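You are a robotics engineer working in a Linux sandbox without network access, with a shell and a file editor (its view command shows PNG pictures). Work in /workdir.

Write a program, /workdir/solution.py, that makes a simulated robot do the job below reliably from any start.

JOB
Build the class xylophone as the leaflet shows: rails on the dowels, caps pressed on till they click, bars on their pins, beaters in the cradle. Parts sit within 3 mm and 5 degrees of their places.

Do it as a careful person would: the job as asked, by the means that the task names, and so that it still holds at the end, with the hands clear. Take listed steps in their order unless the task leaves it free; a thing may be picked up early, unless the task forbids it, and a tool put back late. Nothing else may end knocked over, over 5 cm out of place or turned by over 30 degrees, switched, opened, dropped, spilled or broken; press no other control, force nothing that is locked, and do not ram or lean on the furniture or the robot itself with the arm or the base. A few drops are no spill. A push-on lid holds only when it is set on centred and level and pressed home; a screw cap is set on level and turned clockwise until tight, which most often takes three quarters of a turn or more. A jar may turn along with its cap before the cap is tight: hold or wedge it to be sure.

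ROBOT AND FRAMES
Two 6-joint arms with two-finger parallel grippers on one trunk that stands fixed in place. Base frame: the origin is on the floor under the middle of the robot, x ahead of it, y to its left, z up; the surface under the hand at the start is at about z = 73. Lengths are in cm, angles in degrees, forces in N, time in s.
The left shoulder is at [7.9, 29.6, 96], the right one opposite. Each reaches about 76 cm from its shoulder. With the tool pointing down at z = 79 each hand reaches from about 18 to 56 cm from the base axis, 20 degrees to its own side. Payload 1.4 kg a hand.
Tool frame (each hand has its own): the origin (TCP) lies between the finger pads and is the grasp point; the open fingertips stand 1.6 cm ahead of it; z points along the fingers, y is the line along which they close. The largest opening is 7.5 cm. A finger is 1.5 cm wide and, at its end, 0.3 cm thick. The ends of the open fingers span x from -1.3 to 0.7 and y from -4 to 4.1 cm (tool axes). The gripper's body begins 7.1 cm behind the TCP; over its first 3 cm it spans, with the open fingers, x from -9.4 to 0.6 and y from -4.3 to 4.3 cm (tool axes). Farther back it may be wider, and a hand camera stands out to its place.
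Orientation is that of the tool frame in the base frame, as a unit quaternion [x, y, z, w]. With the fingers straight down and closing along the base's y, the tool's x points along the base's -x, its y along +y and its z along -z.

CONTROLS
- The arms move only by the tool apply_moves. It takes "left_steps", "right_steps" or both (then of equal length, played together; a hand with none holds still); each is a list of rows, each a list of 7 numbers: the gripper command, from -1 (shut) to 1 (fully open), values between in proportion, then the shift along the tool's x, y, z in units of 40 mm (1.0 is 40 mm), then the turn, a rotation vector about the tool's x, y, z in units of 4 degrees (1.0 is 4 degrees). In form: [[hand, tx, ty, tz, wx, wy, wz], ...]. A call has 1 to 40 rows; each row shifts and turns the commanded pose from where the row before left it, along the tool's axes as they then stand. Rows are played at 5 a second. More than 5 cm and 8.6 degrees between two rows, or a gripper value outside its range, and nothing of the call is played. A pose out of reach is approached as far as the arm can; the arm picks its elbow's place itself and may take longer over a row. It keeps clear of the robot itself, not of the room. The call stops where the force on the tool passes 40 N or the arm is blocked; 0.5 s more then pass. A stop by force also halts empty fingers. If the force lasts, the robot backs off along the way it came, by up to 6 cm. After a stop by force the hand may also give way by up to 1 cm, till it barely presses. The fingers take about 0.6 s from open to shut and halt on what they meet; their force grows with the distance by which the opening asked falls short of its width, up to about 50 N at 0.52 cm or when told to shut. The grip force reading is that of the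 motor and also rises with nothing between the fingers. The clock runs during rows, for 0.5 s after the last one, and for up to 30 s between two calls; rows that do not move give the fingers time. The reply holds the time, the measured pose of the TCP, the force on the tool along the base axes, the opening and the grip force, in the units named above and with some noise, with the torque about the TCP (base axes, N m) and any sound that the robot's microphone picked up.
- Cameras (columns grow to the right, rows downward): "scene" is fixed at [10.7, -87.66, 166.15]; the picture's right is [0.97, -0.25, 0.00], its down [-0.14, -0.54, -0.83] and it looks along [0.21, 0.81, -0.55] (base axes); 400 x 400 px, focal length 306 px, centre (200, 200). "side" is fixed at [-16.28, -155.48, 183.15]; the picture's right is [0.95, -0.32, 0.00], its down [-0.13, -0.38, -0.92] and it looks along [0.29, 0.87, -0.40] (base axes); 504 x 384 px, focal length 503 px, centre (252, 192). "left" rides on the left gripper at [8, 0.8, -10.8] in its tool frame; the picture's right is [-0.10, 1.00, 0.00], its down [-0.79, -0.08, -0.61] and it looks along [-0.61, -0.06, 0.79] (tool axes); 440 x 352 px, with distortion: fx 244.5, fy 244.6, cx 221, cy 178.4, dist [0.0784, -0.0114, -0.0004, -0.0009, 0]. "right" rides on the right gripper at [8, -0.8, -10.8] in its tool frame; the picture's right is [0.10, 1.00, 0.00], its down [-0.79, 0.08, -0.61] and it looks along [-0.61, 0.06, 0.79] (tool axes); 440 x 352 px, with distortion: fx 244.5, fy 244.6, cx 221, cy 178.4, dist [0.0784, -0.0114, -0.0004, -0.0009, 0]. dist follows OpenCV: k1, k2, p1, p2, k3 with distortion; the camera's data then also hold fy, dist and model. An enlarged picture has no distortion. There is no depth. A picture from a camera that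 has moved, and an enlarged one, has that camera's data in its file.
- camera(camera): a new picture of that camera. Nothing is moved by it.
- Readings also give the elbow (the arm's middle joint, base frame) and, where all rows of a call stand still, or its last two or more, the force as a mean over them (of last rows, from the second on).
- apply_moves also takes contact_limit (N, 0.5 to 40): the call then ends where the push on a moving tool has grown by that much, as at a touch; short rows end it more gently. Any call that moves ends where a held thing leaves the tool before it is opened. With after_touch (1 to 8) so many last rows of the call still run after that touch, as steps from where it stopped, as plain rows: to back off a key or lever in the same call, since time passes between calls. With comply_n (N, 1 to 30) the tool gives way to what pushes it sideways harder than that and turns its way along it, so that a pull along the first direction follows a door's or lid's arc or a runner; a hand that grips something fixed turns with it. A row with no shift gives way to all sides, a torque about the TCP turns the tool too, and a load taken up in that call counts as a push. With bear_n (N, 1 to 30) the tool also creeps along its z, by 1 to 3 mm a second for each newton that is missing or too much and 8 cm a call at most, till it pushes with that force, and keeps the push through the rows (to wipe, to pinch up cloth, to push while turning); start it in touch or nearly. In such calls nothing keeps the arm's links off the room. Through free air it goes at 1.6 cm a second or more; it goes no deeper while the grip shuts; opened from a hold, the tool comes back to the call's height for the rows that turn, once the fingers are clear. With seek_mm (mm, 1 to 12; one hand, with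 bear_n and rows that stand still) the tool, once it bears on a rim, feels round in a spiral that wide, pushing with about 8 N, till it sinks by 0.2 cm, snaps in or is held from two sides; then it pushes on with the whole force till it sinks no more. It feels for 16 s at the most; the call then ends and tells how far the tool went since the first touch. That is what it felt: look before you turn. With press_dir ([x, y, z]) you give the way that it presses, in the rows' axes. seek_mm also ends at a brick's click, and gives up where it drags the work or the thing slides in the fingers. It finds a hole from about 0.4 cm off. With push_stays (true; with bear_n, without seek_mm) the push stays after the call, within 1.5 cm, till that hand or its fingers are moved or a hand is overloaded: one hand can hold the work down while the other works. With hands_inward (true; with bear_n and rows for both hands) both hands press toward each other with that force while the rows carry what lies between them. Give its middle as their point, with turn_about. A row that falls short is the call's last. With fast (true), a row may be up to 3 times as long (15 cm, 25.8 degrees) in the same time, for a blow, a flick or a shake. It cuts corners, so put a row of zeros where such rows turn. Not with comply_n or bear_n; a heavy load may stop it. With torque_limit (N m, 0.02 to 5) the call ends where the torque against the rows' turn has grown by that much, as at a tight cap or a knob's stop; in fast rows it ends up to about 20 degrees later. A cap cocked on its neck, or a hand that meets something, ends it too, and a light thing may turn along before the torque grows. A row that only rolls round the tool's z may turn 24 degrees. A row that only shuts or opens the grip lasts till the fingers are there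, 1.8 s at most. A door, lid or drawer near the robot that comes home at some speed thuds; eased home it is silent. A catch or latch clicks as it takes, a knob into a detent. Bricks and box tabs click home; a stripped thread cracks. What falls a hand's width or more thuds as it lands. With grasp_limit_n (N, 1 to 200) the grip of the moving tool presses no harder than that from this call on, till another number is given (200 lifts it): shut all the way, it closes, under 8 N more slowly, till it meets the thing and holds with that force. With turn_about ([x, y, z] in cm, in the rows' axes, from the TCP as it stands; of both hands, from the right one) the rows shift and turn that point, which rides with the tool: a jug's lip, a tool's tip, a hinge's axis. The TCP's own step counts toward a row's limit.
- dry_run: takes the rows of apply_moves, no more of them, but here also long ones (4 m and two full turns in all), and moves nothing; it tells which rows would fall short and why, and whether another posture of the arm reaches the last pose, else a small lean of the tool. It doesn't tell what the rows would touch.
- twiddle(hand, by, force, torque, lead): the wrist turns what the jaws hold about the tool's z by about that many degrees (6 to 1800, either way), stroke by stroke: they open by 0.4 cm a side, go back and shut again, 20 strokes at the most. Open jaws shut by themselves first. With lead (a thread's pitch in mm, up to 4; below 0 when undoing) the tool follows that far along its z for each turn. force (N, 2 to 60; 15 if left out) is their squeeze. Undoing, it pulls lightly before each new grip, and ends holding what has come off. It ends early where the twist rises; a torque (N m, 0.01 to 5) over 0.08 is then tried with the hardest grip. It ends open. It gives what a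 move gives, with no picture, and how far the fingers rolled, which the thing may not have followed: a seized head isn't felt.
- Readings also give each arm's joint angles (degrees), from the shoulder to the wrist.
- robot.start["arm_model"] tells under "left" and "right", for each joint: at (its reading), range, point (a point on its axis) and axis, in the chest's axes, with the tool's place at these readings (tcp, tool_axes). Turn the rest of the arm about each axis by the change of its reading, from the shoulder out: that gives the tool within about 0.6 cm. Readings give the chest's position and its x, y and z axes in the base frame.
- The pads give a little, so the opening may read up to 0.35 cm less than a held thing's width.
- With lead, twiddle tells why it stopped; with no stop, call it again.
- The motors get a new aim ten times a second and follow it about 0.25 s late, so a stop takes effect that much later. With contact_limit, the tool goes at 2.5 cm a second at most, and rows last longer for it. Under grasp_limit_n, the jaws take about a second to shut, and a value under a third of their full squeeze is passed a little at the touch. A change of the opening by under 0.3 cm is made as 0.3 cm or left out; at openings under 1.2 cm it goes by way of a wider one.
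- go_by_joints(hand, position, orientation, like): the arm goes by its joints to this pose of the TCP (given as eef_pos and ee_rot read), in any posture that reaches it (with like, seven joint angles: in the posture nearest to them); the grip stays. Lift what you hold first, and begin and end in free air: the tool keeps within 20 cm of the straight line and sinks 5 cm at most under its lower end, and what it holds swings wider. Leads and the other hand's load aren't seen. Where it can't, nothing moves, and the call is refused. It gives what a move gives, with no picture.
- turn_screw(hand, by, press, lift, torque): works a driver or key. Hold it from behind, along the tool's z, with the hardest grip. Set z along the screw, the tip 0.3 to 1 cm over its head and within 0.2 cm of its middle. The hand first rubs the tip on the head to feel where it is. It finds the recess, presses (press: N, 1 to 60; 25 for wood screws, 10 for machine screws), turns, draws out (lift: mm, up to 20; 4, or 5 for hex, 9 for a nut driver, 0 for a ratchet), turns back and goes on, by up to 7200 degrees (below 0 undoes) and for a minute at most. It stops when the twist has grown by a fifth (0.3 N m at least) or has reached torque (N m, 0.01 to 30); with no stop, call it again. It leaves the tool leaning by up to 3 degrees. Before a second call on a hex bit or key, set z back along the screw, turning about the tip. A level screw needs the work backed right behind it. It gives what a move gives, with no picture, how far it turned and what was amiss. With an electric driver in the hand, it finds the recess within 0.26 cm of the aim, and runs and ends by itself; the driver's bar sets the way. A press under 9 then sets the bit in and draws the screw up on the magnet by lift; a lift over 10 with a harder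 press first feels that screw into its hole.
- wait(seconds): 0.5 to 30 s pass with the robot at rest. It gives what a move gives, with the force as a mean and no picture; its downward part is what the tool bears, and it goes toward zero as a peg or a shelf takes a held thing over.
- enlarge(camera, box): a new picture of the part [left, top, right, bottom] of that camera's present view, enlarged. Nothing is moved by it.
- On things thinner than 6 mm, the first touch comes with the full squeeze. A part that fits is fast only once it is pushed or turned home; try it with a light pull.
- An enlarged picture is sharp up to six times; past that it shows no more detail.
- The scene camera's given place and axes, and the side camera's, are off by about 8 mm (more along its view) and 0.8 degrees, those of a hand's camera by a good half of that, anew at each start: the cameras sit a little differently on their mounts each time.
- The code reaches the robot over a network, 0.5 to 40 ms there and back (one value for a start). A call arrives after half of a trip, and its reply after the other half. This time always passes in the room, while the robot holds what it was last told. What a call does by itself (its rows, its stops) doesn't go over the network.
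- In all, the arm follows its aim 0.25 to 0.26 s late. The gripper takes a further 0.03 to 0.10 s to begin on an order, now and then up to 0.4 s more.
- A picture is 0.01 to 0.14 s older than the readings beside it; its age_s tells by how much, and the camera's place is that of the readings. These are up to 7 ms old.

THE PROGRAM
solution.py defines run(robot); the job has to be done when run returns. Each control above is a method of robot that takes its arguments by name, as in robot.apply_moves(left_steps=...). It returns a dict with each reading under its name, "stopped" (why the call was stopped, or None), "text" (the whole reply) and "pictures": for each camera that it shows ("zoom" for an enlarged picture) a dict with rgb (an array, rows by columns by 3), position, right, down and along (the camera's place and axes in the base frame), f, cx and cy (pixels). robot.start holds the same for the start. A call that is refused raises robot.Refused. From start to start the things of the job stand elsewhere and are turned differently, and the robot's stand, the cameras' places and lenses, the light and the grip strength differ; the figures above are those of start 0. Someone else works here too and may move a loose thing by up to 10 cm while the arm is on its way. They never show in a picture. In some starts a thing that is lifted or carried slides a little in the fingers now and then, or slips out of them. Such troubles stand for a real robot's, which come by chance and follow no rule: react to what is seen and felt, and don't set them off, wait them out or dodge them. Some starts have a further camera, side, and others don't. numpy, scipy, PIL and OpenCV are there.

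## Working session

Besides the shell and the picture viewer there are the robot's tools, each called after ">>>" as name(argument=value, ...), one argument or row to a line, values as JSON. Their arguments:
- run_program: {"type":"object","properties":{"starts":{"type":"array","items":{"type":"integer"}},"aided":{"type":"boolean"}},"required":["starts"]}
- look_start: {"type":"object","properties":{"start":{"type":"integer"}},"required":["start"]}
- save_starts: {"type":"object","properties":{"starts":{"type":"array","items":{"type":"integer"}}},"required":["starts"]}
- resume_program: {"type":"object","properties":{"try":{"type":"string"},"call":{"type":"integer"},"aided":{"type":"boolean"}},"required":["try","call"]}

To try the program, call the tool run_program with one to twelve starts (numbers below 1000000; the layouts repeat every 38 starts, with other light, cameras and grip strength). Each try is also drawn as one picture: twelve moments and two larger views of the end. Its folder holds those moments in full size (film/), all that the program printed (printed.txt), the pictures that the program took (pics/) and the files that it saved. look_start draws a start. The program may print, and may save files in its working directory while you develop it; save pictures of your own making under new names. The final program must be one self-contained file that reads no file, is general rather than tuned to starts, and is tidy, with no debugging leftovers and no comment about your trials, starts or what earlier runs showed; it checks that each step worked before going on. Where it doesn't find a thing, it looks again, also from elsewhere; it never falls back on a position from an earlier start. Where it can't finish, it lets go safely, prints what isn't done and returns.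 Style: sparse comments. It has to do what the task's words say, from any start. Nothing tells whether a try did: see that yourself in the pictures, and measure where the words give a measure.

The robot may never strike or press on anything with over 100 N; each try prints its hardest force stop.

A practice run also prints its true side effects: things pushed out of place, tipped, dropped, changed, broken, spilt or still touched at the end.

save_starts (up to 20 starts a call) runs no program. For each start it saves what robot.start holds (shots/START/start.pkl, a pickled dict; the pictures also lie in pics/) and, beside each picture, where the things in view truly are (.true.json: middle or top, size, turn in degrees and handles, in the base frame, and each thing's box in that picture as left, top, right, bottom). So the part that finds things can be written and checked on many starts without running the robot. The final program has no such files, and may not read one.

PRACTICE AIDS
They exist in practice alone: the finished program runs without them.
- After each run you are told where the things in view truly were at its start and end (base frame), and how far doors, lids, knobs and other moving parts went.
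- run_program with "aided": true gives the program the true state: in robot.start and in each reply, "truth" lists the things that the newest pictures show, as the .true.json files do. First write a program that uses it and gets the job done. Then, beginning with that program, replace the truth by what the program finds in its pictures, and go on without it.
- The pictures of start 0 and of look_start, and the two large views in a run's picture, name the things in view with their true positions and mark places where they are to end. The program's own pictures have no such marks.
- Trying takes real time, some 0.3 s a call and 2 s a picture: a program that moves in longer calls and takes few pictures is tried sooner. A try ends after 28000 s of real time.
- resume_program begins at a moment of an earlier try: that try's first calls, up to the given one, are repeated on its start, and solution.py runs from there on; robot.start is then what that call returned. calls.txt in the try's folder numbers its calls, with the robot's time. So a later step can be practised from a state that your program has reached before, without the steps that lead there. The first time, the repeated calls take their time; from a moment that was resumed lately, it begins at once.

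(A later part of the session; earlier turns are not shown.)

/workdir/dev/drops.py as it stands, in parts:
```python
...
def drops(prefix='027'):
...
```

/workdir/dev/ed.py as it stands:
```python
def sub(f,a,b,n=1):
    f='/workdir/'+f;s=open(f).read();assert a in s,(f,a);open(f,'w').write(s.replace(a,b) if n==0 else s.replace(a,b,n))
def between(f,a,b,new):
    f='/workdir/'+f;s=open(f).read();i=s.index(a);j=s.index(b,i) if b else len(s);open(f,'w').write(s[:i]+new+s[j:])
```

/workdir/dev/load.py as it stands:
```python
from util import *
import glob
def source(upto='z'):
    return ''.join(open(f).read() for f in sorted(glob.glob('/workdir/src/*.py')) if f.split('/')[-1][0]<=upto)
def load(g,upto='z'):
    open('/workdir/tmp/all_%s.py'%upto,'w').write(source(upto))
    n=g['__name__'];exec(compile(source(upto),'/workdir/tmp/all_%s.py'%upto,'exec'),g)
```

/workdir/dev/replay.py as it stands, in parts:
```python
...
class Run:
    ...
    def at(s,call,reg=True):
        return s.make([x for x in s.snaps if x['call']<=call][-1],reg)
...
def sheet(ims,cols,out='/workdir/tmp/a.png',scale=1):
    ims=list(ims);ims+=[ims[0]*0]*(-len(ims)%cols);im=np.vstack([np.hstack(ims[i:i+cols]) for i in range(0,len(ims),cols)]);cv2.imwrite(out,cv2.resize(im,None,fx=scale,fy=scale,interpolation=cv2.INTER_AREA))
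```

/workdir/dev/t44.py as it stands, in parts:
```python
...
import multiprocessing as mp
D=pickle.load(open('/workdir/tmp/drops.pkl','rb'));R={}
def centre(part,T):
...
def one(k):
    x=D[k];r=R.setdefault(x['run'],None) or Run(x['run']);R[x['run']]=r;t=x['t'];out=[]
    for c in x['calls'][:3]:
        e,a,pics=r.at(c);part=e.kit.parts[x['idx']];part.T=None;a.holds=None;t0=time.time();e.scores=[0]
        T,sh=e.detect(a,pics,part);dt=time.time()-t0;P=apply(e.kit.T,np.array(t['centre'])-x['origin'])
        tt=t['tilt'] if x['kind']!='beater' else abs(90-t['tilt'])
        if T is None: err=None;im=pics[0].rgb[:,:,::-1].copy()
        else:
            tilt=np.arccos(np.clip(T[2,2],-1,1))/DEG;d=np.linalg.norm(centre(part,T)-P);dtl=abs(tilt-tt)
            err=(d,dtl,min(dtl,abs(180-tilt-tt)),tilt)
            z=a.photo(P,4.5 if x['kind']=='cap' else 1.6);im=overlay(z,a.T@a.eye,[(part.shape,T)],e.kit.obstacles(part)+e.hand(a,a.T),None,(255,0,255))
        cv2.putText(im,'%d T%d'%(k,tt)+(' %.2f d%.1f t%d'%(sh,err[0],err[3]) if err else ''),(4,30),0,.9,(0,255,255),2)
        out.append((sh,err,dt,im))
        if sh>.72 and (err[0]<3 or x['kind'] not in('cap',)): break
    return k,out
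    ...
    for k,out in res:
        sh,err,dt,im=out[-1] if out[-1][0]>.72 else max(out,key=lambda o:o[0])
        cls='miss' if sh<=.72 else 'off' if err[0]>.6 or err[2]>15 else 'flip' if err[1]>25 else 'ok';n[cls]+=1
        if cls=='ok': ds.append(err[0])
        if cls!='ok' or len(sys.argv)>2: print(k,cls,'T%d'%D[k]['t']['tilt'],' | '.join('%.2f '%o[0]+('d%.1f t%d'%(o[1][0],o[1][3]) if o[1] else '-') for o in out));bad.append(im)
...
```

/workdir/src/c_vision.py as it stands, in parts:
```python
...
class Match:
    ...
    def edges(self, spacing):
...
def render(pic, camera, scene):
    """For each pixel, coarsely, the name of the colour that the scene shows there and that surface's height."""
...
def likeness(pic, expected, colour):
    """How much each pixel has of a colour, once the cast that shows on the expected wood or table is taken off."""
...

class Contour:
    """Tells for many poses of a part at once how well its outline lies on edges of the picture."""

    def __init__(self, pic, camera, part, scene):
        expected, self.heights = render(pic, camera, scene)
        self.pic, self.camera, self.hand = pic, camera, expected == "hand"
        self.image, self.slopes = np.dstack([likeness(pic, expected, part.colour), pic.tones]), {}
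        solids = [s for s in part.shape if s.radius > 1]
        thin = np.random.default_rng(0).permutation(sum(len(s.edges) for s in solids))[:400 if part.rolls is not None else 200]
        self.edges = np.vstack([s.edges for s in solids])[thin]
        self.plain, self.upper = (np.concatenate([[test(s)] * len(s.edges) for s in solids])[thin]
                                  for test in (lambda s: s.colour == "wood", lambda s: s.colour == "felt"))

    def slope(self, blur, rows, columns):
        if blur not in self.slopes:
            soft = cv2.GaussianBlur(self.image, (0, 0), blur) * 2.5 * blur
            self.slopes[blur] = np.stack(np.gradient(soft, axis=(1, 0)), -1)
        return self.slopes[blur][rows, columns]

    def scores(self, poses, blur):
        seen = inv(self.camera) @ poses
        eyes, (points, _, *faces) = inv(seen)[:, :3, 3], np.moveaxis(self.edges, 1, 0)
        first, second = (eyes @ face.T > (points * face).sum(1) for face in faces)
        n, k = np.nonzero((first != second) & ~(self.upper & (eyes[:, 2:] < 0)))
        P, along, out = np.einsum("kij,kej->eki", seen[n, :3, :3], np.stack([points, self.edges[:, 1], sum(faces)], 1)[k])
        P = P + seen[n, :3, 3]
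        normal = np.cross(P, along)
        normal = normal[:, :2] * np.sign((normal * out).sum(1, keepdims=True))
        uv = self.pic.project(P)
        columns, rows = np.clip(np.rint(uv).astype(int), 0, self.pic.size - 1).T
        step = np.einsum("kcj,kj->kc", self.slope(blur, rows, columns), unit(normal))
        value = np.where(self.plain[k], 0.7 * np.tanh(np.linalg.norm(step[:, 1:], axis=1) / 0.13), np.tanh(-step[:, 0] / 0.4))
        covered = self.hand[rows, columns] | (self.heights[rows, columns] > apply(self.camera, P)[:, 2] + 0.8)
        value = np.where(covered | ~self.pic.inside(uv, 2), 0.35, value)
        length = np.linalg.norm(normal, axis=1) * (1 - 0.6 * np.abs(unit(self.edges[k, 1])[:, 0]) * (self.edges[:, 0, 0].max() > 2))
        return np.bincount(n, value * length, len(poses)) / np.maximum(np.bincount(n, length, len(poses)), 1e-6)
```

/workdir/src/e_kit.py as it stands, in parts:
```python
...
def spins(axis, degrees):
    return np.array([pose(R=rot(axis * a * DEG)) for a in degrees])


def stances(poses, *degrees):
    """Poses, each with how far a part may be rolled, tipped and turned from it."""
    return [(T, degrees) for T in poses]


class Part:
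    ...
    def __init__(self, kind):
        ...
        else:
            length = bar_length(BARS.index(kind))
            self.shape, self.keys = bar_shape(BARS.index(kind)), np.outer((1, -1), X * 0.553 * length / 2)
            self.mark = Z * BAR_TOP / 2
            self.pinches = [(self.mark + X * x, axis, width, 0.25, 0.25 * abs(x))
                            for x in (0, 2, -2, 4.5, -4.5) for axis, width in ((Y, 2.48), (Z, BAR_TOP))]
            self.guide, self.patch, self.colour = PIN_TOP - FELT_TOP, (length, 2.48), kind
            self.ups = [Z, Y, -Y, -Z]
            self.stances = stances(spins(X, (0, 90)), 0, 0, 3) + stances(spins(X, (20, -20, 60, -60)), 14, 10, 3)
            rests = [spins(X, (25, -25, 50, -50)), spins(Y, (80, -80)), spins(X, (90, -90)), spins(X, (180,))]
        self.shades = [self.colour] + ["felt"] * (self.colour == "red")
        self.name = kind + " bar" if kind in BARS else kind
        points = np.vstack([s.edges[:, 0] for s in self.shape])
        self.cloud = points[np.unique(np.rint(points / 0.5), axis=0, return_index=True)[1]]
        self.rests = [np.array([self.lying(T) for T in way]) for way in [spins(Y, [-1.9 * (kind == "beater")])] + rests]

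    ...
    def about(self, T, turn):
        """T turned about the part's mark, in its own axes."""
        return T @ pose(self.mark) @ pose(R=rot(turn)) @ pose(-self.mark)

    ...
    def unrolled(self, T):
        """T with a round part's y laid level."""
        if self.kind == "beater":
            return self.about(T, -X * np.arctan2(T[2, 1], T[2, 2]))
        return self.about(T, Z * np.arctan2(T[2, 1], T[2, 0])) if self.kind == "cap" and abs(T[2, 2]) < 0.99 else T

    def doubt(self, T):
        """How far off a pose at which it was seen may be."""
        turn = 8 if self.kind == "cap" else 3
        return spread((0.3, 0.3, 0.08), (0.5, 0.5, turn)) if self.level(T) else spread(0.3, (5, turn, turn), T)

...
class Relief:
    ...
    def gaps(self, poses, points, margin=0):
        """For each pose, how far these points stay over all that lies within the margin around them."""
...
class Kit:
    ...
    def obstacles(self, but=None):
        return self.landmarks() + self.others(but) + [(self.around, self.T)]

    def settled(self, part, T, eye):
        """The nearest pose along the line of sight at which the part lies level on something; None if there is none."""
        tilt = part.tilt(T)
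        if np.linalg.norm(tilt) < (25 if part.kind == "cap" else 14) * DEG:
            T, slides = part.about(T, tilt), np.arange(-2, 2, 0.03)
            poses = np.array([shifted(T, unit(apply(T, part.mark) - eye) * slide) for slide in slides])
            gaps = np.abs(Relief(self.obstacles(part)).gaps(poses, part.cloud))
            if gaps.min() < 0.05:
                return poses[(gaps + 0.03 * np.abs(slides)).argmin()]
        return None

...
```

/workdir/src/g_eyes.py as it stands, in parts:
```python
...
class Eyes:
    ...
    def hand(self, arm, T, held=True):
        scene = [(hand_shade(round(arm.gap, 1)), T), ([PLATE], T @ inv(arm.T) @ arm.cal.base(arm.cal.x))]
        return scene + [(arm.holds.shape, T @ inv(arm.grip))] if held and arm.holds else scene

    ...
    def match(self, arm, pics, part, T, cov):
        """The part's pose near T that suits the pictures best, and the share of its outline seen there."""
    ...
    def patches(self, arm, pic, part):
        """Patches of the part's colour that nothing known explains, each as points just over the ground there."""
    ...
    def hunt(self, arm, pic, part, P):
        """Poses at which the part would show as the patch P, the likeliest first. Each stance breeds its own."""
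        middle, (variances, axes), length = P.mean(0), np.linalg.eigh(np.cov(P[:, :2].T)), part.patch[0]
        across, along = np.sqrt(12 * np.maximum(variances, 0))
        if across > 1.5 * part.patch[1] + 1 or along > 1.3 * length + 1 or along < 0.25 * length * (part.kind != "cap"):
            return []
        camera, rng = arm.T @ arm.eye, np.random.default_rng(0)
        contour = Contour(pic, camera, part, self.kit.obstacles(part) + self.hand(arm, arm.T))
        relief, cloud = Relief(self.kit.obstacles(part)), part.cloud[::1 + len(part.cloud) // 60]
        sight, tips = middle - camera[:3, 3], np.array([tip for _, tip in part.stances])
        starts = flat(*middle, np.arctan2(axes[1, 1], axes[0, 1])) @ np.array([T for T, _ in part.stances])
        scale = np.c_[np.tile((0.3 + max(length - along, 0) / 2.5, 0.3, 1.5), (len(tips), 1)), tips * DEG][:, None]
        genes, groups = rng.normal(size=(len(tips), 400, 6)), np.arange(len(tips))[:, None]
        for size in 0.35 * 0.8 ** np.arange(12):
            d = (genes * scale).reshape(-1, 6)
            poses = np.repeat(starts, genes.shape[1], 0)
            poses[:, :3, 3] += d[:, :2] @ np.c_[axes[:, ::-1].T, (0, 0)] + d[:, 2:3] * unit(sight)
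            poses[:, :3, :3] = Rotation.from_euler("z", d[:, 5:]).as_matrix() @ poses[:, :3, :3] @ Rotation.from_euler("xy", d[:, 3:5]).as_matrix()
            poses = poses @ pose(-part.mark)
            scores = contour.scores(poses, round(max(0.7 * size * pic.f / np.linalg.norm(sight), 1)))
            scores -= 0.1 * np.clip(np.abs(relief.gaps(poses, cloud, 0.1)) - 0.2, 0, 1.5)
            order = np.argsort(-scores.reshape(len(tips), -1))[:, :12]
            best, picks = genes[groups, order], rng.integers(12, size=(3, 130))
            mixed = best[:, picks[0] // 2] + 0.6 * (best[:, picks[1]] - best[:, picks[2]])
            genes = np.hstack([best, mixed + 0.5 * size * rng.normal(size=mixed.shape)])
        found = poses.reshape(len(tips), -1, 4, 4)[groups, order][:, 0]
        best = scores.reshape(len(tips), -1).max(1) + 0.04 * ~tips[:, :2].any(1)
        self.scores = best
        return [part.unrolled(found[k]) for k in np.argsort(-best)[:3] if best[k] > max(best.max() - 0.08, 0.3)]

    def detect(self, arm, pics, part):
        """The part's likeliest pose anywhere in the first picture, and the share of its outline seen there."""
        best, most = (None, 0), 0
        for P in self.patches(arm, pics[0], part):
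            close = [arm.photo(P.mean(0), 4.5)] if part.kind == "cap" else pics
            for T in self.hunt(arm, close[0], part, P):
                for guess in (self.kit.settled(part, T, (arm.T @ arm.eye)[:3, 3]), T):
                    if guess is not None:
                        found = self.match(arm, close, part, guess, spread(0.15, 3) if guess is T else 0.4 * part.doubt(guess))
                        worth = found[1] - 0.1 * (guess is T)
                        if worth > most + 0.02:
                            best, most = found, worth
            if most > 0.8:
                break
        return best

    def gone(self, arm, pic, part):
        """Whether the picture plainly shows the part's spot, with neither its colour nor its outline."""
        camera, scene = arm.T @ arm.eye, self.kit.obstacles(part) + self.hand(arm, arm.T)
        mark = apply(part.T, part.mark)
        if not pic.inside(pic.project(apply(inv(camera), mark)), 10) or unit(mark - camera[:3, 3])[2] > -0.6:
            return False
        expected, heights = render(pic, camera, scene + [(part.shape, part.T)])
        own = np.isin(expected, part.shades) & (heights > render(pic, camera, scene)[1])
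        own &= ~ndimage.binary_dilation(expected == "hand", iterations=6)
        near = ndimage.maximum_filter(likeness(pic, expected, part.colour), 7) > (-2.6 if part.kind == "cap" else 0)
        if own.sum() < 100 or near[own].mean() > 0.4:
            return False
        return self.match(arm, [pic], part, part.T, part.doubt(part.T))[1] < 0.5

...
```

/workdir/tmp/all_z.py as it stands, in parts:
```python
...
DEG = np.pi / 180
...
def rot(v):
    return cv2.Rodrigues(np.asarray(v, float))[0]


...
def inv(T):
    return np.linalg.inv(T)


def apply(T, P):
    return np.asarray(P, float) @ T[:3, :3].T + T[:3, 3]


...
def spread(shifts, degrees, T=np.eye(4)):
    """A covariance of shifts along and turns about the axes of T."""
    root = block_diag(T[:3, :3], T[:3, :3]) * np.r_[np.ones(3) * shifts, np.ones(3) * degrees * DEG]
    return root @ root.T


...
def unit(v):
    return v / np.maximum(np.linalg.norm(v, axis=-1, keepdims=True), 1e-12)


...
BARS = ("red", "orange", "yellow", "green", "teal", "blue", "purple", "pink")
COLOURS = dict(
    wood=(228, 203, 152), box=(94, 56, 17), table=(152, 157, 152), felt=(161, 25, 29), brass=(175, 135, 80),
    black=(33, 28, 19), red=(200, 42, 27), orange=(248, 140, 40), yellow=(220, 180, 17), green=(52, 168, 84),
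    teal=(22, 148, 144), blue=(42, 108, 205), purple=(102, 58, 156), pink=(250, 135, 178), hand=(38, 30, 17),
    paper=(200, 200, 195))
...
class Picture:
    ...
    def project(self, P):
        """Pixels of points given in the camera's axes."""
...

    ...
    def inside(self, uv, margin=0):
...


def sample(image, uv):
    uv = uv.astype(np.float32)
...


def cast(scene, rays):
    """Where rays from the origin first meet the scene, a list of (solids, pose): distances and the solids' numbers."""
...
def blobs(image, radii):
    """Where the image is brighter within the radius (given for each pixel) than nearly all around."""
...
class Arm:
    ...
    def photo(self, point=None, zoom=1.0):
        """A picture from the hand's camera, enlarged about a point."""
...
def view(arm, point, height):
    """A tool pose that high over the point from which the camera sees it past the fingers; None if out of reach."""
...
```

View /workdir/tmp/a.png

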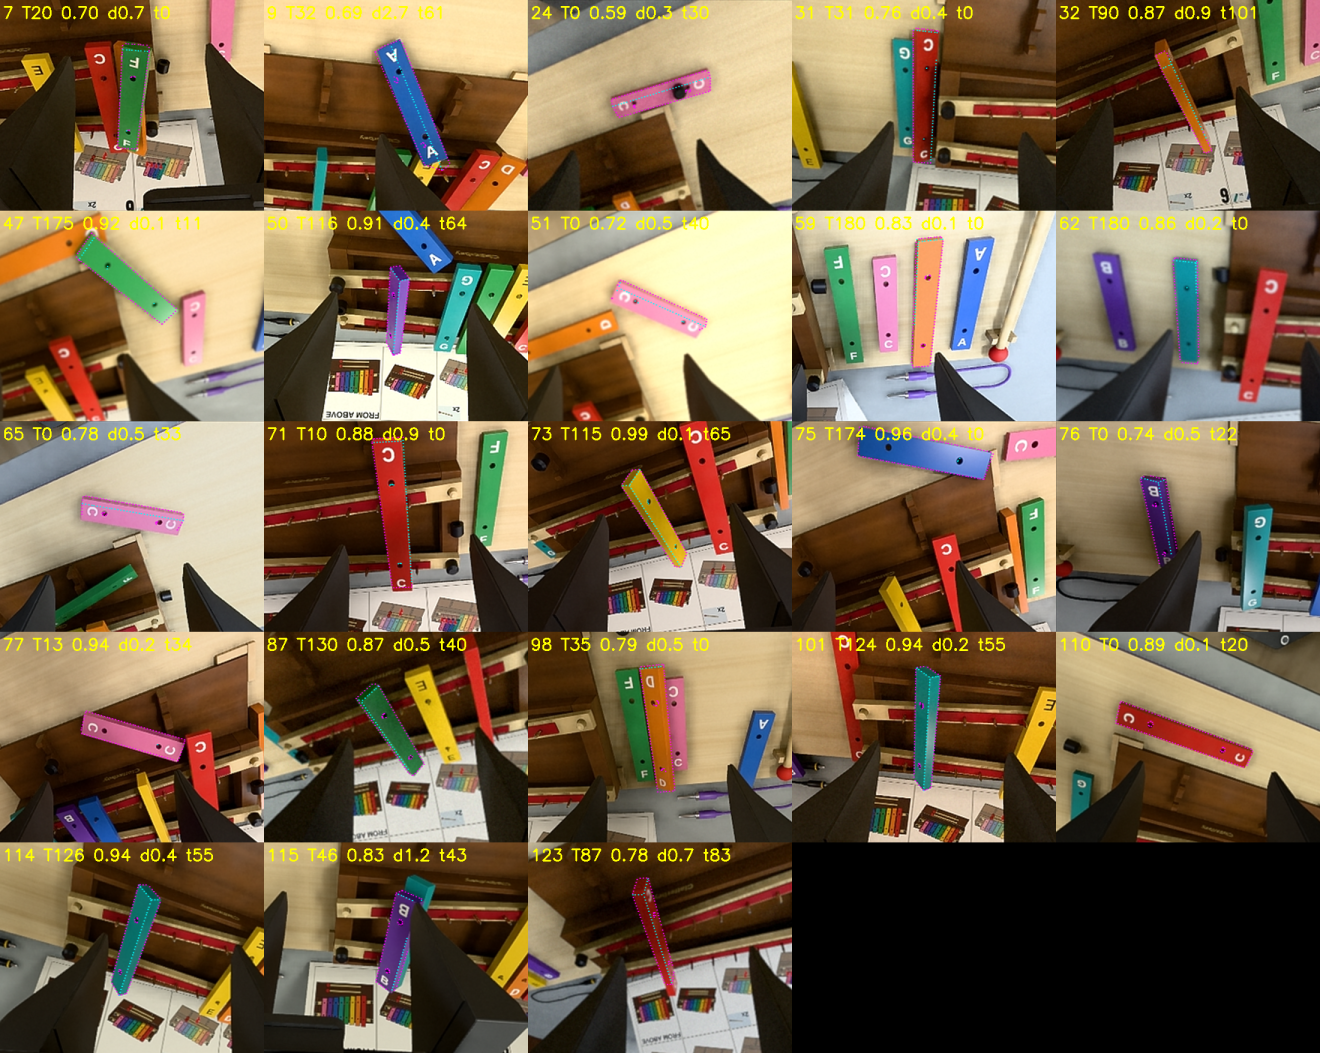

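```bash
cd /workdir/dev; cat > e.py <<'E'
from ed import *
sub('src/g_eyes.py','''        return [part.unrolled(found[k]) for k in np.argsort(-best)[:3] if best[k] > max(best.max() - 0.08, 0.3)]''','''        order = [k for k in np.argsort(-best)[:3] if best[k] > best.max() - 0.08]
        return [part.unrolled(found[k]) for k in dict.fromkeys([0] + order) if best[k] > max(best.max() - 0.25, 0.25)]''')
sub('src/e_kit.py','stances(spins(X, (20, -20, 60, -60)), 14, 10, 3)','stances(spins(X, (20, -20, 60, -60)), 14, 14, 3)')
sub('src/g_eyes.py','''    def detect(''','''    def shades(self, arm, pics, part, P):
        """The colours at these points on a part, from the closest picture; None unless all are in plain view."""
        camera = arm.T @ arm.eye
        P, scene = apply(inv(camera), P), self.kit.obstacles(part) + self.hand(arm, arm.T)
        if (cast([(solids, inv(camera) @ T) for solids, T in scene], unit(P))[0] > np.linalg.norm(P, axis=1) - 0.3).all():
            for pic in pics[::-1]:
                if pic.inside(pic.project(P), 2).all():
                    return np.log(sample(pic.rgb, pic.project(P)[None])[0] + 14.0)
        return None

    def faced(self, arm, pics, part, T):
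        """T, turned over if a bar's letters or a cap's hole show that its other face is toward the camera."""
        toward = unit(apply(inv(T), (arm.T @ arm.eye)[:3, 3]) - part.mark)[2]
        face, grid = part.mark * (1 + np.sign(toward)), np.c_[np.mgrid[-1:1:9j, -1:1:9j].reshape(2, -1).T, np.zeros(81)]
        top = None
        if part.kind in BARS and abs(toward) > 0.3:
            ends = [self.shades(arm, pics, part, apply(T, face + X * end * (part.patch[0] / 2 - 1.35) + 0.62 * grid))
                    for end in (1, -1)]
            prints = [np.ptp(np.percentile(end, (10, 90), 0), axis=0).max() for end in ends if end is not None]
            self.marks = toward, prints
            top = max(prints) > 0.3 if prints else None
        elif part.kind == "cap" and abs(toward) > 0.6:
            seen = self.shades(arm, pics, part, apply(T, face + 0.42 * grid))
            if seen is not None:
                radii = np.linalg.norm(grid, axis=1)
                self.marks = toward, np.percentile(seen[radii > 1.1].mean(1), 75) - np.median(seen[radii < 0.6].mean(1))
                top = self.marks[1] < 0.15
        return T if top is None or top == (toward > 0) else part.unrolled(part.about(T, X * np.pi))

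    def detect(''')
between('src/g_eyes.py','    def detect(','    def gone(','''    def detect(self, arm, pics, part):
        """The part's likeliest pose anywhere in the first picture, and the share of its outline seen there."""
        best, most = (None, 0), 0
        for P in self.patches(arm, pics[0], part):
            close = [arm.photo(P.mean(0), 4.5)] if part.kind == "cap" else pics
            for T in self.hunt(arm, close[0], part, P):
                for guess in (self.kit.settled(part, T, (arm.T @ arm.eye)[:3, 3]), T):
                    if guess is not None:
                        found, share = self.match(arm, close, part, guess, spread(0.15, 3) if guess is T else 0.4 * part.doubt(guess))
                        if share - 0.1 * (guess is T) > most + 0.02:
                            best, most = (self.faced(arm, close, part, found), share), share - 0.1 * (guess is T)
            if most > 0.8:
                break
        return best

''')
sub('dev/t44.py','e.scores=[0]','e.scores=[0];e.marks=None')
sub('dev/t44.py','out.append((sh,err,dt,im))','out.append((sh,err,dt,im,e.marks))')
sub('dev/t44.py','sh,err,dt,im=out','sh,err,dt,im,mk=out')
sub('dev/t44.py',"        if cls=='ok': ds","        MK.append('%d:T%d %s'%(k,D[k]['t']['tilt'],None if mk is None else np.round(np.r_[mk[0],mk[1]],2)))\n        if cls=='ok': ds")
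sub('dev/t44.py',"ds=[]","ds=[];MK=[]")
sub('dev/t44.py',"    if bad:","    if os.environ.get('MK'): print(' '.join(MK))\n    if bad:")
E
python3 e.py; MK=1 python3 t44.py bar; cp ../tmp/a.png ../tmp/b.png;  MK=1 python3 t44.py cap
```

```text
31 off T31 0.76 d0.4 t0
32 off T90 0.76 d0.9 t75
60 off T0 0.92 d0.6 t5
71 off T10 0.88 d0.9 t0
72 off T90 0.72 d0.8 t89
90 off T43 0.81 d0.6 t0
91 off T0 0.97 d0.4 t15
115 off T46 0.65 d0.8 t45 | 0.74 d1.2 t43
123 miss T87 0.56 d3.7 t89 | 0.44 d1.4 t89 | 0.68 d1.7 t93
154 off T20 0.84 d0.9 t29
{'ok': 80, 'flip': 0, 'off': 9, 'miss': 1} first look 79 d median 0.11 time 1.2
4:T0 [0.95 1.54 1.72] 5:T29 [0.74 1.56 1.46] 6:T0 [0.94 0.98 1.19] 7:T20 [0.8  1.38 1.2 ] 8:T90 None 9:T32 [0.76 1.48 1.61] 10:T0 [0.85 1.06 1.06] 11:T40 [0.65 0.62 0.52] 18:T43 [0.4  1.62 0.94] 19:T0 [0.84 1.27 0.81] 20:T20 [0.79 1.32 1.27] 21:T0 [0.93 1.42 1.11] 22:T39 [0.51 1.39 1.27] 23:T9 [0.87 1.06 1.12] 24:T0 [0.87 0.5  0.47] 31:T31 [0.9  1.95 1.78] 32:T90 None 33:T0 [0.78 1.2  0.8 ] 34:T45 [0.55 1.8  1.63] 35:T0 [0.91 1.86 1.59] 36:T0 [0.94 1.03 0.9 ] 37:T0 [0.91 0.75 0.76] 44:T0 [0.68 1.28 0.97] 45:T0 [0.84 0.67 0.61] 46:T0 [0.79 1.86 1.36] 47:T175 [0.8  0.04 0.16] 48:T0 [0.81 1.45 1.26] 49:T19 [0.91 1.27 1.41] 50:T116 [0.33 0.08 0.07] 51:T0 [0.92 0.32 0.4 ] 58:T0 [0.72 1.29] 59:T180 [0.87 0.03 0.03] 60:T0 [0.83 0.46 0.36] 61:T40 [0.55 1.11 1.48] 62:T180 [0.87 0.11 0.16] 63:T0 [0.94 1.03 1.49] 64:T0 [0.82 0.85 0.69] 65:T0 [0.94 0.37 0.5 ] 71:T10 [0.83 1.61 1.76] 72:T90 None 73:T115 [0.57 0.12 0.18] 74:T24 [0.78 1.68] 75:T174 [0.98 0.24 0.14] 76:T0 [0.79 1.44] 77:T13 [0.89 0.62 0.77] 84:T90 None 85:T0 [0.9  1.16 0.85] 86:T0 [0.84 1.27 1.17] 87:T130 [0.71 0.24 0.07] 88:T0 [0.89 1.33 1.14] 89:T0 [0.94 1.37 1.67] 90:T43 [0.82 1.2  0.98] 91:T0 [0.98 0.46 0.59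] 97:T3 [0.78 2.01] 98:T35 [0.66 1.72 1.17] 99:T0 [0.75 1.5  1.14] 100:T17 [1.   1.68 0.98] 101:T124 [0.44 0.29 0.26] 102:T0 [0.92 1.53 1.79] 103:T0 [0.85 1.18 1.25] 110:T0 [0.92 1.45 1.75] 111:T0 [0.87 1.01 0.69] 112:T0 [0.88 1.57 1.29] 113:T90 None 114:T126 [0.51 0.08 0.16] 115:T46 [0.41 1.17] 116:T0 [0.95 0.61 0.55] 123:T87 None 124:T0 [0.72 1.38 0.83] 125:T0 [0.9  1.06 0.82] 126:T0 [0.95 1.4  1.1 ] 127:T90 None 128:T0 [0.92 1.32 1.65] 129:T0 [0.91 1.12 0.83] 130:T23 [0.71 0.68 0.51] 137:T0 [0.91 1.3  1.59] 138:T47 [0.51 1.5  1.18] 139:T0 [0.93 0.89 1.28] 140:T0 [0.91 1.21 1.2 ] 141:T90 None 142:T0 [0.92 1.35 1.67] 143:T0 [0.91 1.17 0.93] 144:T0 [0.88 0.46 0.53] 151:T0 [0.65 1.97 1.12] 152:T0 [0.88 1.23 1.17] 153:T31 [0.67 0.92] 154:T20 [0.64 0.78 0.9 ] 155:T0 [0.92 1.48 1.69] 156:T0 [0.91 0.97 0.82] 157:T23 [0.7  0.46 0.32]
1 off T88 0.74 d0.5 t179
2 flip T0 0.69 d0.1 t179 | 0.53 d0.1 t0 | 0.76 d0.0 t179
15 miss T0 0.61 d0.1 t0 | 0.46 d0.3 t179 | 0.47 d0.3 t0
41 off T0 0.97 d6.8 t176 | 0.00 - | 0.94 d7.0 t179
55 miss T87 0.65 d0.3 t0 | 0.68 d0.1 t89 | 0.42 d0.2 t89
68 miss T0 0.67 d0.2 t0 | 0.42 d40.3 t90 | 0.60 d0.1 t0
69 flip T0 0.92 d0.1 t179
70 miss T87 0.45 d0.3 t89 | 0.49 d14.7 t90 | 0.57 d12.0 t90
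83 off T180 0.81 d0.9 t179
95 miss T88 0.50 d22.4 t90 | 0.43 d22.5 t90 | 0.51 d18.3 t89
96 off T0 0.89 d1.3 t179
108 flip T0 1.00 d0.1 t179
122 flip T0 0.87 d0.0 t179
135 off T0 0.93 d1.0 t2
148 off T180 0.73 d0.0 t89
149 off T180 0.85 d0.7 t179
{'ok': 27, 'flip': 4, 'off': 7, 'miss': 5} first look 36 d median 0.11 time 5.2
0:T0 [0.91 0.07] 1:T88 [0.9  0.65] 2:T0 [0.79 0.17] 3:T88 [0.93 0.23] 14:T0 [0.94 0.04] 15:T0 [0.9 0.1] 16:T0 [0.91 0.08] 17:T88 None 28:T0 [0.93 0.1 ] 29:T180 [0.94 0.57] 30:T0 [ 0.94 -0.06] 40:T0 [ 0.93 -0.04] 41:T0 [0.79 1.1 ] 42:T0 [ 0.94 -0.  ] 43:T0 [0.93 0.01] 55:T87 [0.92 0.19] 56:T0 [0.92 0.03] 57:T87 None 67:T87 [0.84 0.4 ] 68:T0 [ 0.93 -0.05] 69:T0 [0.77 0.77] 70:T87 [ 0.84 -0.27] 80:T0 [ 0.92 -0.03] 82:T0 [-0.94  0.02] 83:T180 [-0.89  1.01] 94:T180 [0.87 0.75] 95:T88 [ 0.74 -0.11] 96:T0 [0.85 0.28] 106:T0 [0.94 0.07] 107:T87 None 108:T0 [0.91 0.28] 119:T0 [0.91 0.03] 120:T0 [0.93 0.02] 121:T0 [0.93 0.02] 122:T0 [0.92 0.29] 133:T87 [ 0.9  -0.25] 134:T88 [0.9 0.8] 135:T0 [0.89 0.1 ] 136:T0 [0.93 0.04] 147:T88 None 148:T180 [0.87 1.15] 149:T180 [-0.92  0.71] 150:T0 [ 0.99 -0.01]
```

View /workdir/tmp/a.png

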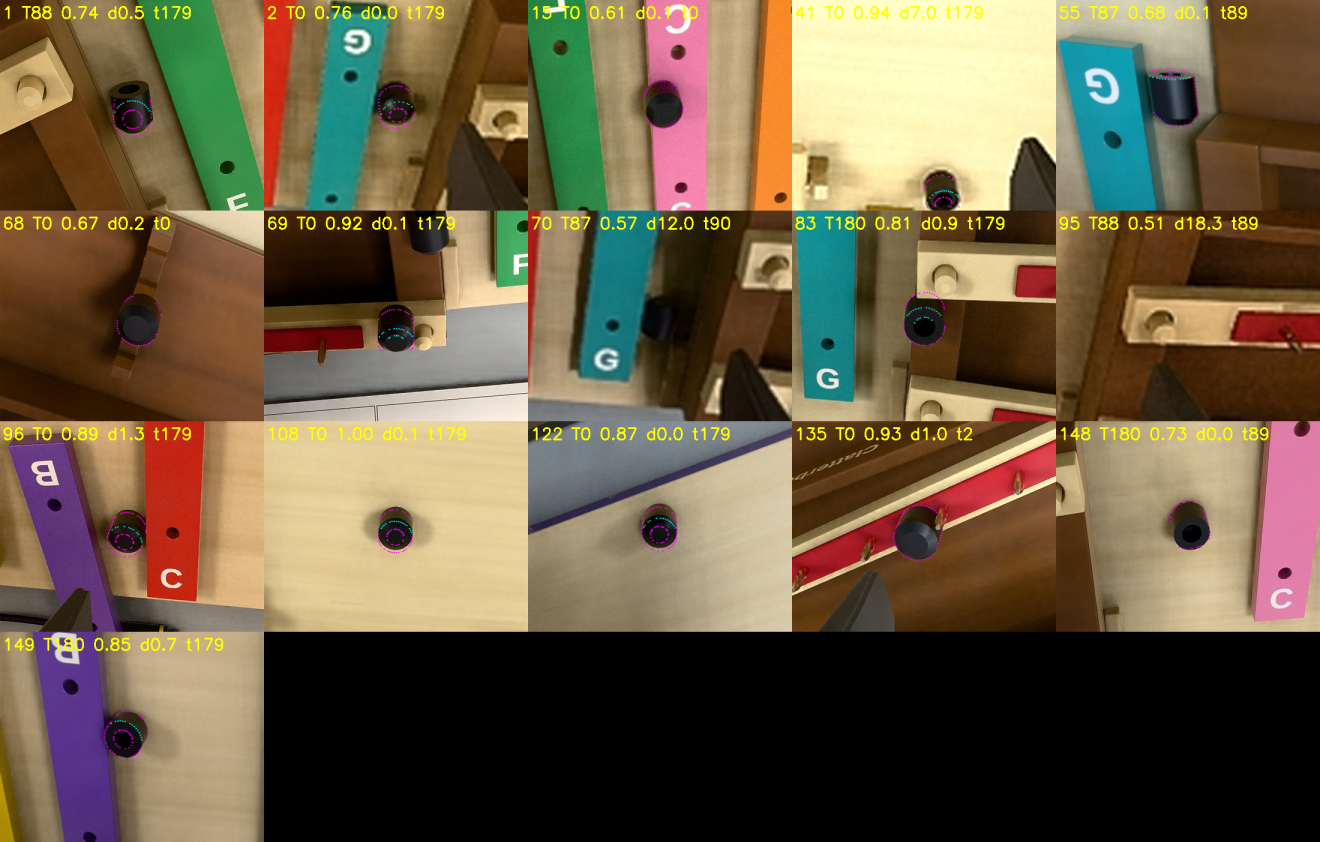

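```bash
cd /workdir/dev; cat > e.py <<'E'
from ed import *
between('src/c_vision.py','class Contour:',None,'''class Contour:
    """Tells for many poses of a part at once how well its outline, and the rims of its holes, lie on edges of the picture."""

    def __init__(self, pic, camera, part, scene):
        expected, self.heights = render(pic, camera, scene)
        self.pic, self.camera, self.hand = pic, camera, expected == "hand"
        self.image, self.slopes = np.dstack([likeness(pic, expected, part.colour), pic.tones]), {}
        solids = [s for s in part.shape if s.colour != "brass"]
        owners = np.repeat(np.arange(len(solids)), [len(s.edges) for s in solids])
        thin = np.random.default_rng(0).permutation(len(owners))[:300 if part.rolls is None else 500]
        self.edges, self.mark = np.vstack([s.edges for s in solids])[thin], part.mark
        self.wooden = np.array([s.colour == "wood" for s in solids])[owners[thin]]
        self.holes = np.array([s.high[2] - s.low[2] < 0.1 for s in solids])[owners[thin]]
        self.faces = np.array([np.sign(s.middle[2] - part.mark[2]) * (s.high[2] - s.low[2] < 0.5) for s in solids])[owners[thin]]
        self.weights = np.where((np.abs(unit(self.edges[:, 1])[:, 0]) > 0.99) & (part.kind != "cap"), 0.4, 1)

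    def slope(self, blur):
        if blur not in self.slopes:
            soft = cv2.GaussianBlur(self.image, (0, 0), blur) * 2.5 * blur
            self.slopes[blur] = np.stack(np.gradient(soft, axis=(1, 0)), -1)
        return self.slopes[blur]

    def scores(self, poses, blur):
        seen = inv(self.camera) @ poses
        eyes, (points, tangents, *faces) = inv(seen)[:, :3, 3], np.moveaxis(self.edges, 1, 0)
        first, second = (eyes @ face.T > (points * face).sum(1) for face in faces)
        n, k = np.nonzero((first != second) & ((eyes[:, 2:] - points[:, 2]) * self.faces >= 0))
        P, along, out = np.einsum("kij,kej->eki", seen[n, :3, :3], np.stack([points, tangents, sum(faces)], 1)[k])
        P = P + seen[n, :3, 3]
        normal = np.cross(P, along)
        normal = normal[:, :2] * np.sign((normal * out).sum(1, keepdims=True))
        uv = self.pic.project(P)
        columns, rows = np.clip(np.rint(uv).astype(int), 0, self.pic.size - 1).T
        step = np.einsum("kcj,kj->kc", self.slope(blur)[rows, columns], unit(normal))
        value = np.where(self.wooden[k], 0.7 * np.tanh(np.linalg.norm(step[:, 1:], axis=1) / 0.13), np.tanh(-step[:, 0] / 0.4))
        value = np.where(self.holes[k], np.tanh(step[:, 1] / 0.2) - 0.3, value)
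        covered = self.hand[rows, columns] | (self.heights[rows, columns] > apply(self.camera, P)[:, 2] + 0.8)
        value = np.where(covered | ~self.pic.inside(uv, 2), 0.35 * ~self.holes[k], value)
        length = np.linalg.norm(normal, axis=1) * self.weights[k]
        return np.bincount(n, value * length, len(poses)) / np.maximum(np.bincount(n, length * ~self.holes[k], len(poses)), 1e-6)
''')
sub('src/e_kit.py','''        self.rests = [''','''        self.soles = self.mark + 0.79 * np.r_[np.eye(3), -np.eye(3)] if kind == "cap" else self.cloud
        self.rests = [''')
sub('src/e_kit.py','gaps(poses, part.cloud))','gaps(poses, part.soles))')
sub('src/g_eyes.py','part.cloud[::1 + len(part.cloud) // 60]','part.soles[::1 + len(part.soles) // 60]')
sub('src/g_eyes.py','top = max(prints) > 0.3 if','top = max(prints) > (0.22 if part.kind == "pink" else 0.45) if')
sub('src/g_eyes.py','self.marks[1] < 0.15','self.marks[1] < 0.45')
E
python3 e.py; cat > t45.py <<'E'
from replay import *
import multiprocessing as mp
D=pickle.load(open('/workdir/tmp/drops.pkl','rb'));R={}
def one(k):
    x=D[k];r=R.setdefault(x['run'],None) or Run(x['run']);R[x['run']]=r;t=x['t']
    e,a,pics=r.at(x['calls'][0]);part=e.kit.parts[x['idx']];part.T=None;a.holds=None;Q=apply(e.kit.T,np.array(t['centre'])-x['origin'])
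    Ps=list(e.patches(a,pics[0],part));C=(a.T@a.eye)[:3,3]
    near=[P for P in Ps if np.linalg.norm(np.cross(unit(P.mean(0)-C),Q-C))<1]
    im=pics[0].rgb[:,:,::-1].copy()
    for P in Ps: cv2.circle(im,tuple(pics[0].project(apply(inv(a.T@a.eye),P.mean(0))).astype(int).tolist()),12,(0,255,0),1)
    if not near: return '%d T%d n%d none'%(k,t['tilt'],len(Ps)),im
    P=near[0];z=a.photo(P.mean(0),4.5);H=e.hunt(a,z,part,P);s=e.scores;cl=[s[0],s[1],s[2:].max()]
    ok=np.argmax(cl)==(0 if t['tilt']<45 else 1 if t['tilt']>135 else 2)
    return '%d T%d n%d %s %s'%(k,t['tilt'],len(Ps),s,'' if ok else 'WRONG'),im
res=mp.Pool(2).map(one,[k for k,x in enumerate(D) if x['t'] and x['kind']=='cap'],6)
print('\n'.join(r[0] for r in res));sheet([r[1] for r in res[::4]][:12],4,scale=.75)
E
python3 t45.py
```

```text
0 T0 n8 [0.56 0.44 0.45 0.45 0.43 0.45] 
1 T88 n8 [0.61 0.47 0.44 0.72 0.72 0.72] 
2 T0 n15 [0.45 0.37 0.34 0.48 0.42 0.33] WRONG
3 T88 n13 [0.53 0.36 0.44 0.7  0.7  0.7 ] 
14 T0 n5 [0.63 0.4  0.46 0.33 0.37 0.4 ] 
15 T0 n6 [0.64 0.5  0.52 0.52 0.5  0.52] 
16 T0 n4 [0.59 0.17 0.52 0.52 0.52 0.52] 
17 T88 n3 none
28 T0 n8 [0.68 0.54 0.5  0.51 0.48 0.42] 
29 T180 n10 [0.63 0.83 0.48 0.47 0.45 0.45] 
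30 T0 n15 [0.62 0.51 0.47 0.4  0.34 0.41] 
40 T0 n6 [0.3  0.19 0.24 0.25 0.24 0.24] 
41 T0 n17 none
42 T0 n8 [0.6  0.42 0.43 0.43 0.32 0.36] 
43 T0 n11 [0.62 0.42 0.46 0.35 0.39 0.39] 
55 T87 n5 [0.59 0.24 0.51 0.47 0.62 0.61] 
56 T0 n9 [0.65 0.54 0.47 0.47 0.47 0.47] 
57 T87 n12 [0.44 0.42 0.63 0.7  0.44 0.44] 
67 T87 n7 [0.62 0.5  0.67 0.89 0.88 0.89] 
68 T0 n17 [0.55 0.37 0.43 0.32 0.36 0.43] 
69 T0 n13 [0.76 0.66 0.72 0.64 0.64 0.64] 
70 T87 n22 [0.54 0.49 0.63 0.56 0.55 0.59] 
80 T0 n19 [0.67 0.45 0.42 0.42 0.43 0.42] 
82 T0 n12 [0.62 0.48 0.45 0.33 0.35 0.37] 
83 T180 n7 [0.74 0.98 0.69 0.55 0.7  0.54] 
94 T180 n8 [0.44 0.67 0.51 0.35 0.5  0.36] 
95 T88 n10 none
96 T0 n8 [0.59 0.55 0.59 0.59 0.49 0.59] WRONG
106 T0 n12 [0.61 0.51 0.46 0.34 0.37 0.4 ] 
107 T87 n10 [0.48 0.45 0.76 0.76 0.65 0.58] 
108 T0 n4 [0.69 0.58 0.55 0.44 0.51 0.42] 
119 T0 n5 [0.64 0.48 0.46 0.42 0.36 0.44] 
120 T0 n3 [0.58 0.24 0.34 0.44 0.31 0.4 ] 
121 T0 n11 [0.63 0.52 0.49 0.36 0.49 0.49] 
122 T0 n3 [0.55 0.51 0.4  0.38 0.41 0.41] 
133 T87 n12 [0.49 0.22 0.58 0.39 0.39 0.5 ] 
134 T88 n4 [0.62 0.48 0.58 0.58 0.88 0.88] 
135 T0 n4 [0.72 0.63 0.63 0.63 0.63 0.63] 
136 T0 n8 [0.65 0.5  0.49 0.36 0.36 0.49] 
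147 T88 n8 [0.48 0.39 0.77 0.77 0.65 0.59] 
148 T180 n3 [0.61 0.9  0.65 0.65 0.54 0.54] 
149 T180 n6 [0.58 0.81 0.5  0.37 0.37 0.38] 
150 T0 n13 [0.7  0.44 0.44 0.44 0.49 0.49] 
```

View /workdir/tmp/a.png

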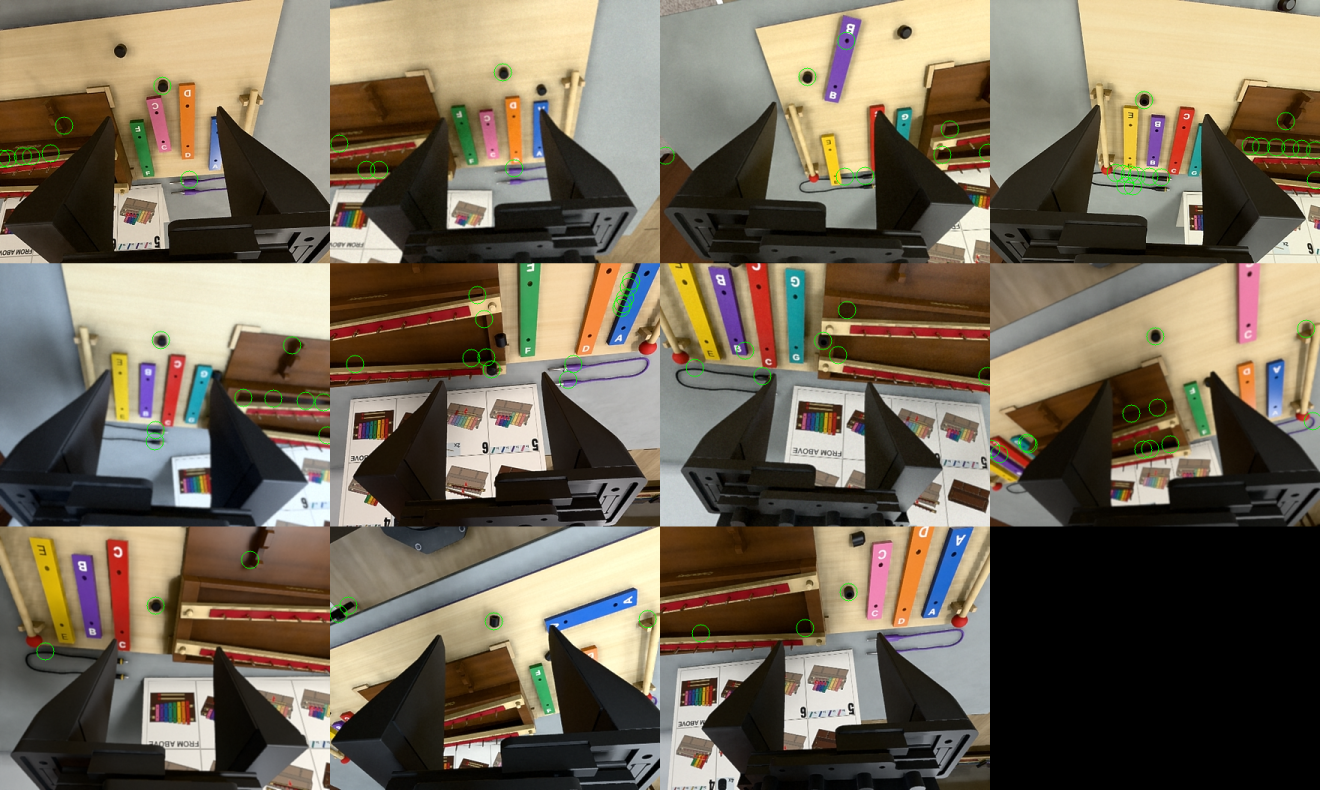

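```bash
cd /workdir/dev; cat > t46.py <<'E'
from replay import *
import multiprocessing as mp
D=pickle.load(open('/workdir/tmp/drops.pkl','rb'));R={}
def resp(image, radii, rank):
    found = np.zeros(image.shape)-1
    for radius in 4 * 1.3 ** np.arange(9):
        soft = cv2.GaussianBlur(image, (0, 0), 0.3 * radius)
        ring = [ndimage.shift(soft, 1.7 * radius * rot(Z * a * DEG)[0, :2], order=0, mode="nearest") for a in range(0, 360, 30)]
        disc = cv2.erode(soft, cv2.getStructuringElement(cv2.MORPH_ELLIPSE, (2 * int(0.45 * radius) + 1,) * 2))
        found = np.maximum(found,np.where(np.abs(np.log(radii / radius)) < 0.2,disc - np.sort(ring, 0)[-rank],-1))
    return found
def one(k):
    x=D[k];r=R.setdefault(x['run'],None) or Run(x['run']);R[x['run']]=r;t=x['t'];out=[]
    for c in x['calls'][:2]:
        e,a,pics=r.at(c);part=e.kit.parts[x['idx']];part.T=None;a.holds=None;Q=apply(e.kit.T,np.array(t['centre'])-x['origin']);pic=pics[0]
        camera=a.T@a.eye;expected, ground = render(pic, camera, e.kit.obstacles(part) + e.hand(a, a.T))
        rays = pic.rays(np.indices(pic.size).T.astype(float)) @ camera[:3, :3].T
        reach = (ground + 0.8 - camera[2, 3]) / np.minimum(rays[..., 2], -0.01)
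        size, L = np.maximum(reach, 1) * (rays @ camera[:3, 2]) / pic.f, likeness(pic, expected, part.colour)
        rs=resp(L,.85/size,3);r2=resp(L,.85/size,1)
        gain=COLOURS['wood']/np.median(pic.rgb[expected=='wood'],0);rgb=pic.rgb*gain
        Qs=[apply(e.kit.T,np.array(u['centre'])-x['origin']) for s in r.snaps if s['call']==c for u in s['truth'] if u['name']=='black dowel cap']+[Q]
        for P in e.patches(a,pic,part):
            true=any(np.linalg.norm(np.cross(unit(P.mean(0)-camera[:3,3]),q-camera[:3,3]))<1 for q in Qs)
            uv=pic.project(apply(inv(camera),P)).round().astype(int);j=rs[uv[:,1],uv[:,0]].argmax();u,v=uv[j];w=max(int(.5/size[v,u]),1)
            col=np.median(rgb[max(v-w,0):v+w+1,max(u-w,0):u+w+1].reshape(-1,3),0)
            out.append((true,k,rs[v,u],r2[v,u],len(P)*size[v,u]**2,*col))
    return out
res=np.array(sum(mp.Pool(2).map(one,[k for k,x in enumerate(D) if x['t'] and x['kind']=='cap'],6),[]),float);np.save('/workdir/tmp/blobs.npy',res)
t=res[res[:,0]>0];f=res[res[:,0]==0];print(len(t),len(f))
print(t[np.argsort(t[:,2])][:16,1:]);print(np.percentile(t,[5,50,95],0)[:,2:]);print(f[np.argsort(-f[:,2])][:14,1:]);print(np.percentile(f,[5,25,50,75,95],0)[:,2:])
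E
python3 t46.py
```

```text
79 763
[[ 96.     0.22   0.07   0.11  26.12  18.34  12.67]
 [  2.     0.24   0.16   0.41  32.57  27.79  14.17]
 [  2.     0.32   0.28   0.69  40.39  33.6   23.75]
 [ 29.     0.44   0.05   0.35   9.6    4.89   1.25]
 [ 30.     0.45   0.3    0.67  19.08  16.92  11.49]
 [ 96.     0.46   0.26   0.52  33.73  25.38  17.98]
 [136.     0.5   -0.04   0.4   25.88  16.92   9.01]
 [ 80.     0.5    0.33   0.78  15.91  11.39   5.  ]
 [ 16.     0.52   0.42   1.27  11.12  20.57  19.  ]
 [ 40.     0.54   0.49   0.69  28.77  20.74   7.88]
 [ 57.     0.54   0.49   1.21  27.22  29.    29.09]
 [ 55.     0.54   0.36   1.16  31.03  57.26  61.03]
 [ 57.     0.54   0.48   1.02  12.83  10.15  11.2 ]
 [ 56.     0.55   0.11   0.26  28.26  23.25  16.97]
 [  0.     0.56   0.48   0.74  30.03  23.2    9.65]
 [ 30.     0.56   0.31   1.22  31.51  28.35  23.81]]
[[ 0.45  0.11  0.41  8.44  5.81  2.39]
 [ 0.7   0.61  1.14 23.17 21.88 17.98]
 [ 1.03  0.9   1.48 41.94 41.18 37.22]]
[[ 41.     0.86   0.77   1.     8.51   1.85   0.  ]
 [121.     0.67   0.04   0.98  16.94  19.9   21.15]
 [ 29.     0.66   0.13   0.86   2.4    0.     0.  ]
 [ 68.     0.66   0.15   0.95   8.25   7.14   8.44]
 [106.     0.63  -0.1    1.45   1.07   0.     0.  ]
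 [ 96.     0.63   0.43   1.22  12.14   5.97   8.17]
 [ 80.     0.62   0.43   0.59   3.18   0.     0.  ]
 [ 57.     0.61   0.55   0.27   0.99   0.     0.  ]
 [134.     0.61  -0.37   0.55   5.82   3.69   0.85]
 [ 70.     0.61  -0.13   1.16   8.98   5.75   6.08]
 [ 68.     0.61   0.03   2.11  16.51  20.4   39.41]
 [133.     0.6   -0.28   2.18   2.89   0.92   0.  ]
 [136.     0.6   -0.01   0.95  19.23  21.65  26.21]
 [ 56.     0.58   0.13   0.81  19.49  22.36  25.46]]
[[  0.13  -0.25   0.07   7.7    1.18   0.  ]
 [  0.16  -0.15   0.12  24.7   10.62   0.  ]
 [  0.19  -0.08   0.2   37.01  19.57   2.27]
 [  0.26  -0.01   0.5   62.7   53.61  57.62]
 [  0.47   0.14   1.22 116.61 122.68 128.04]]
```

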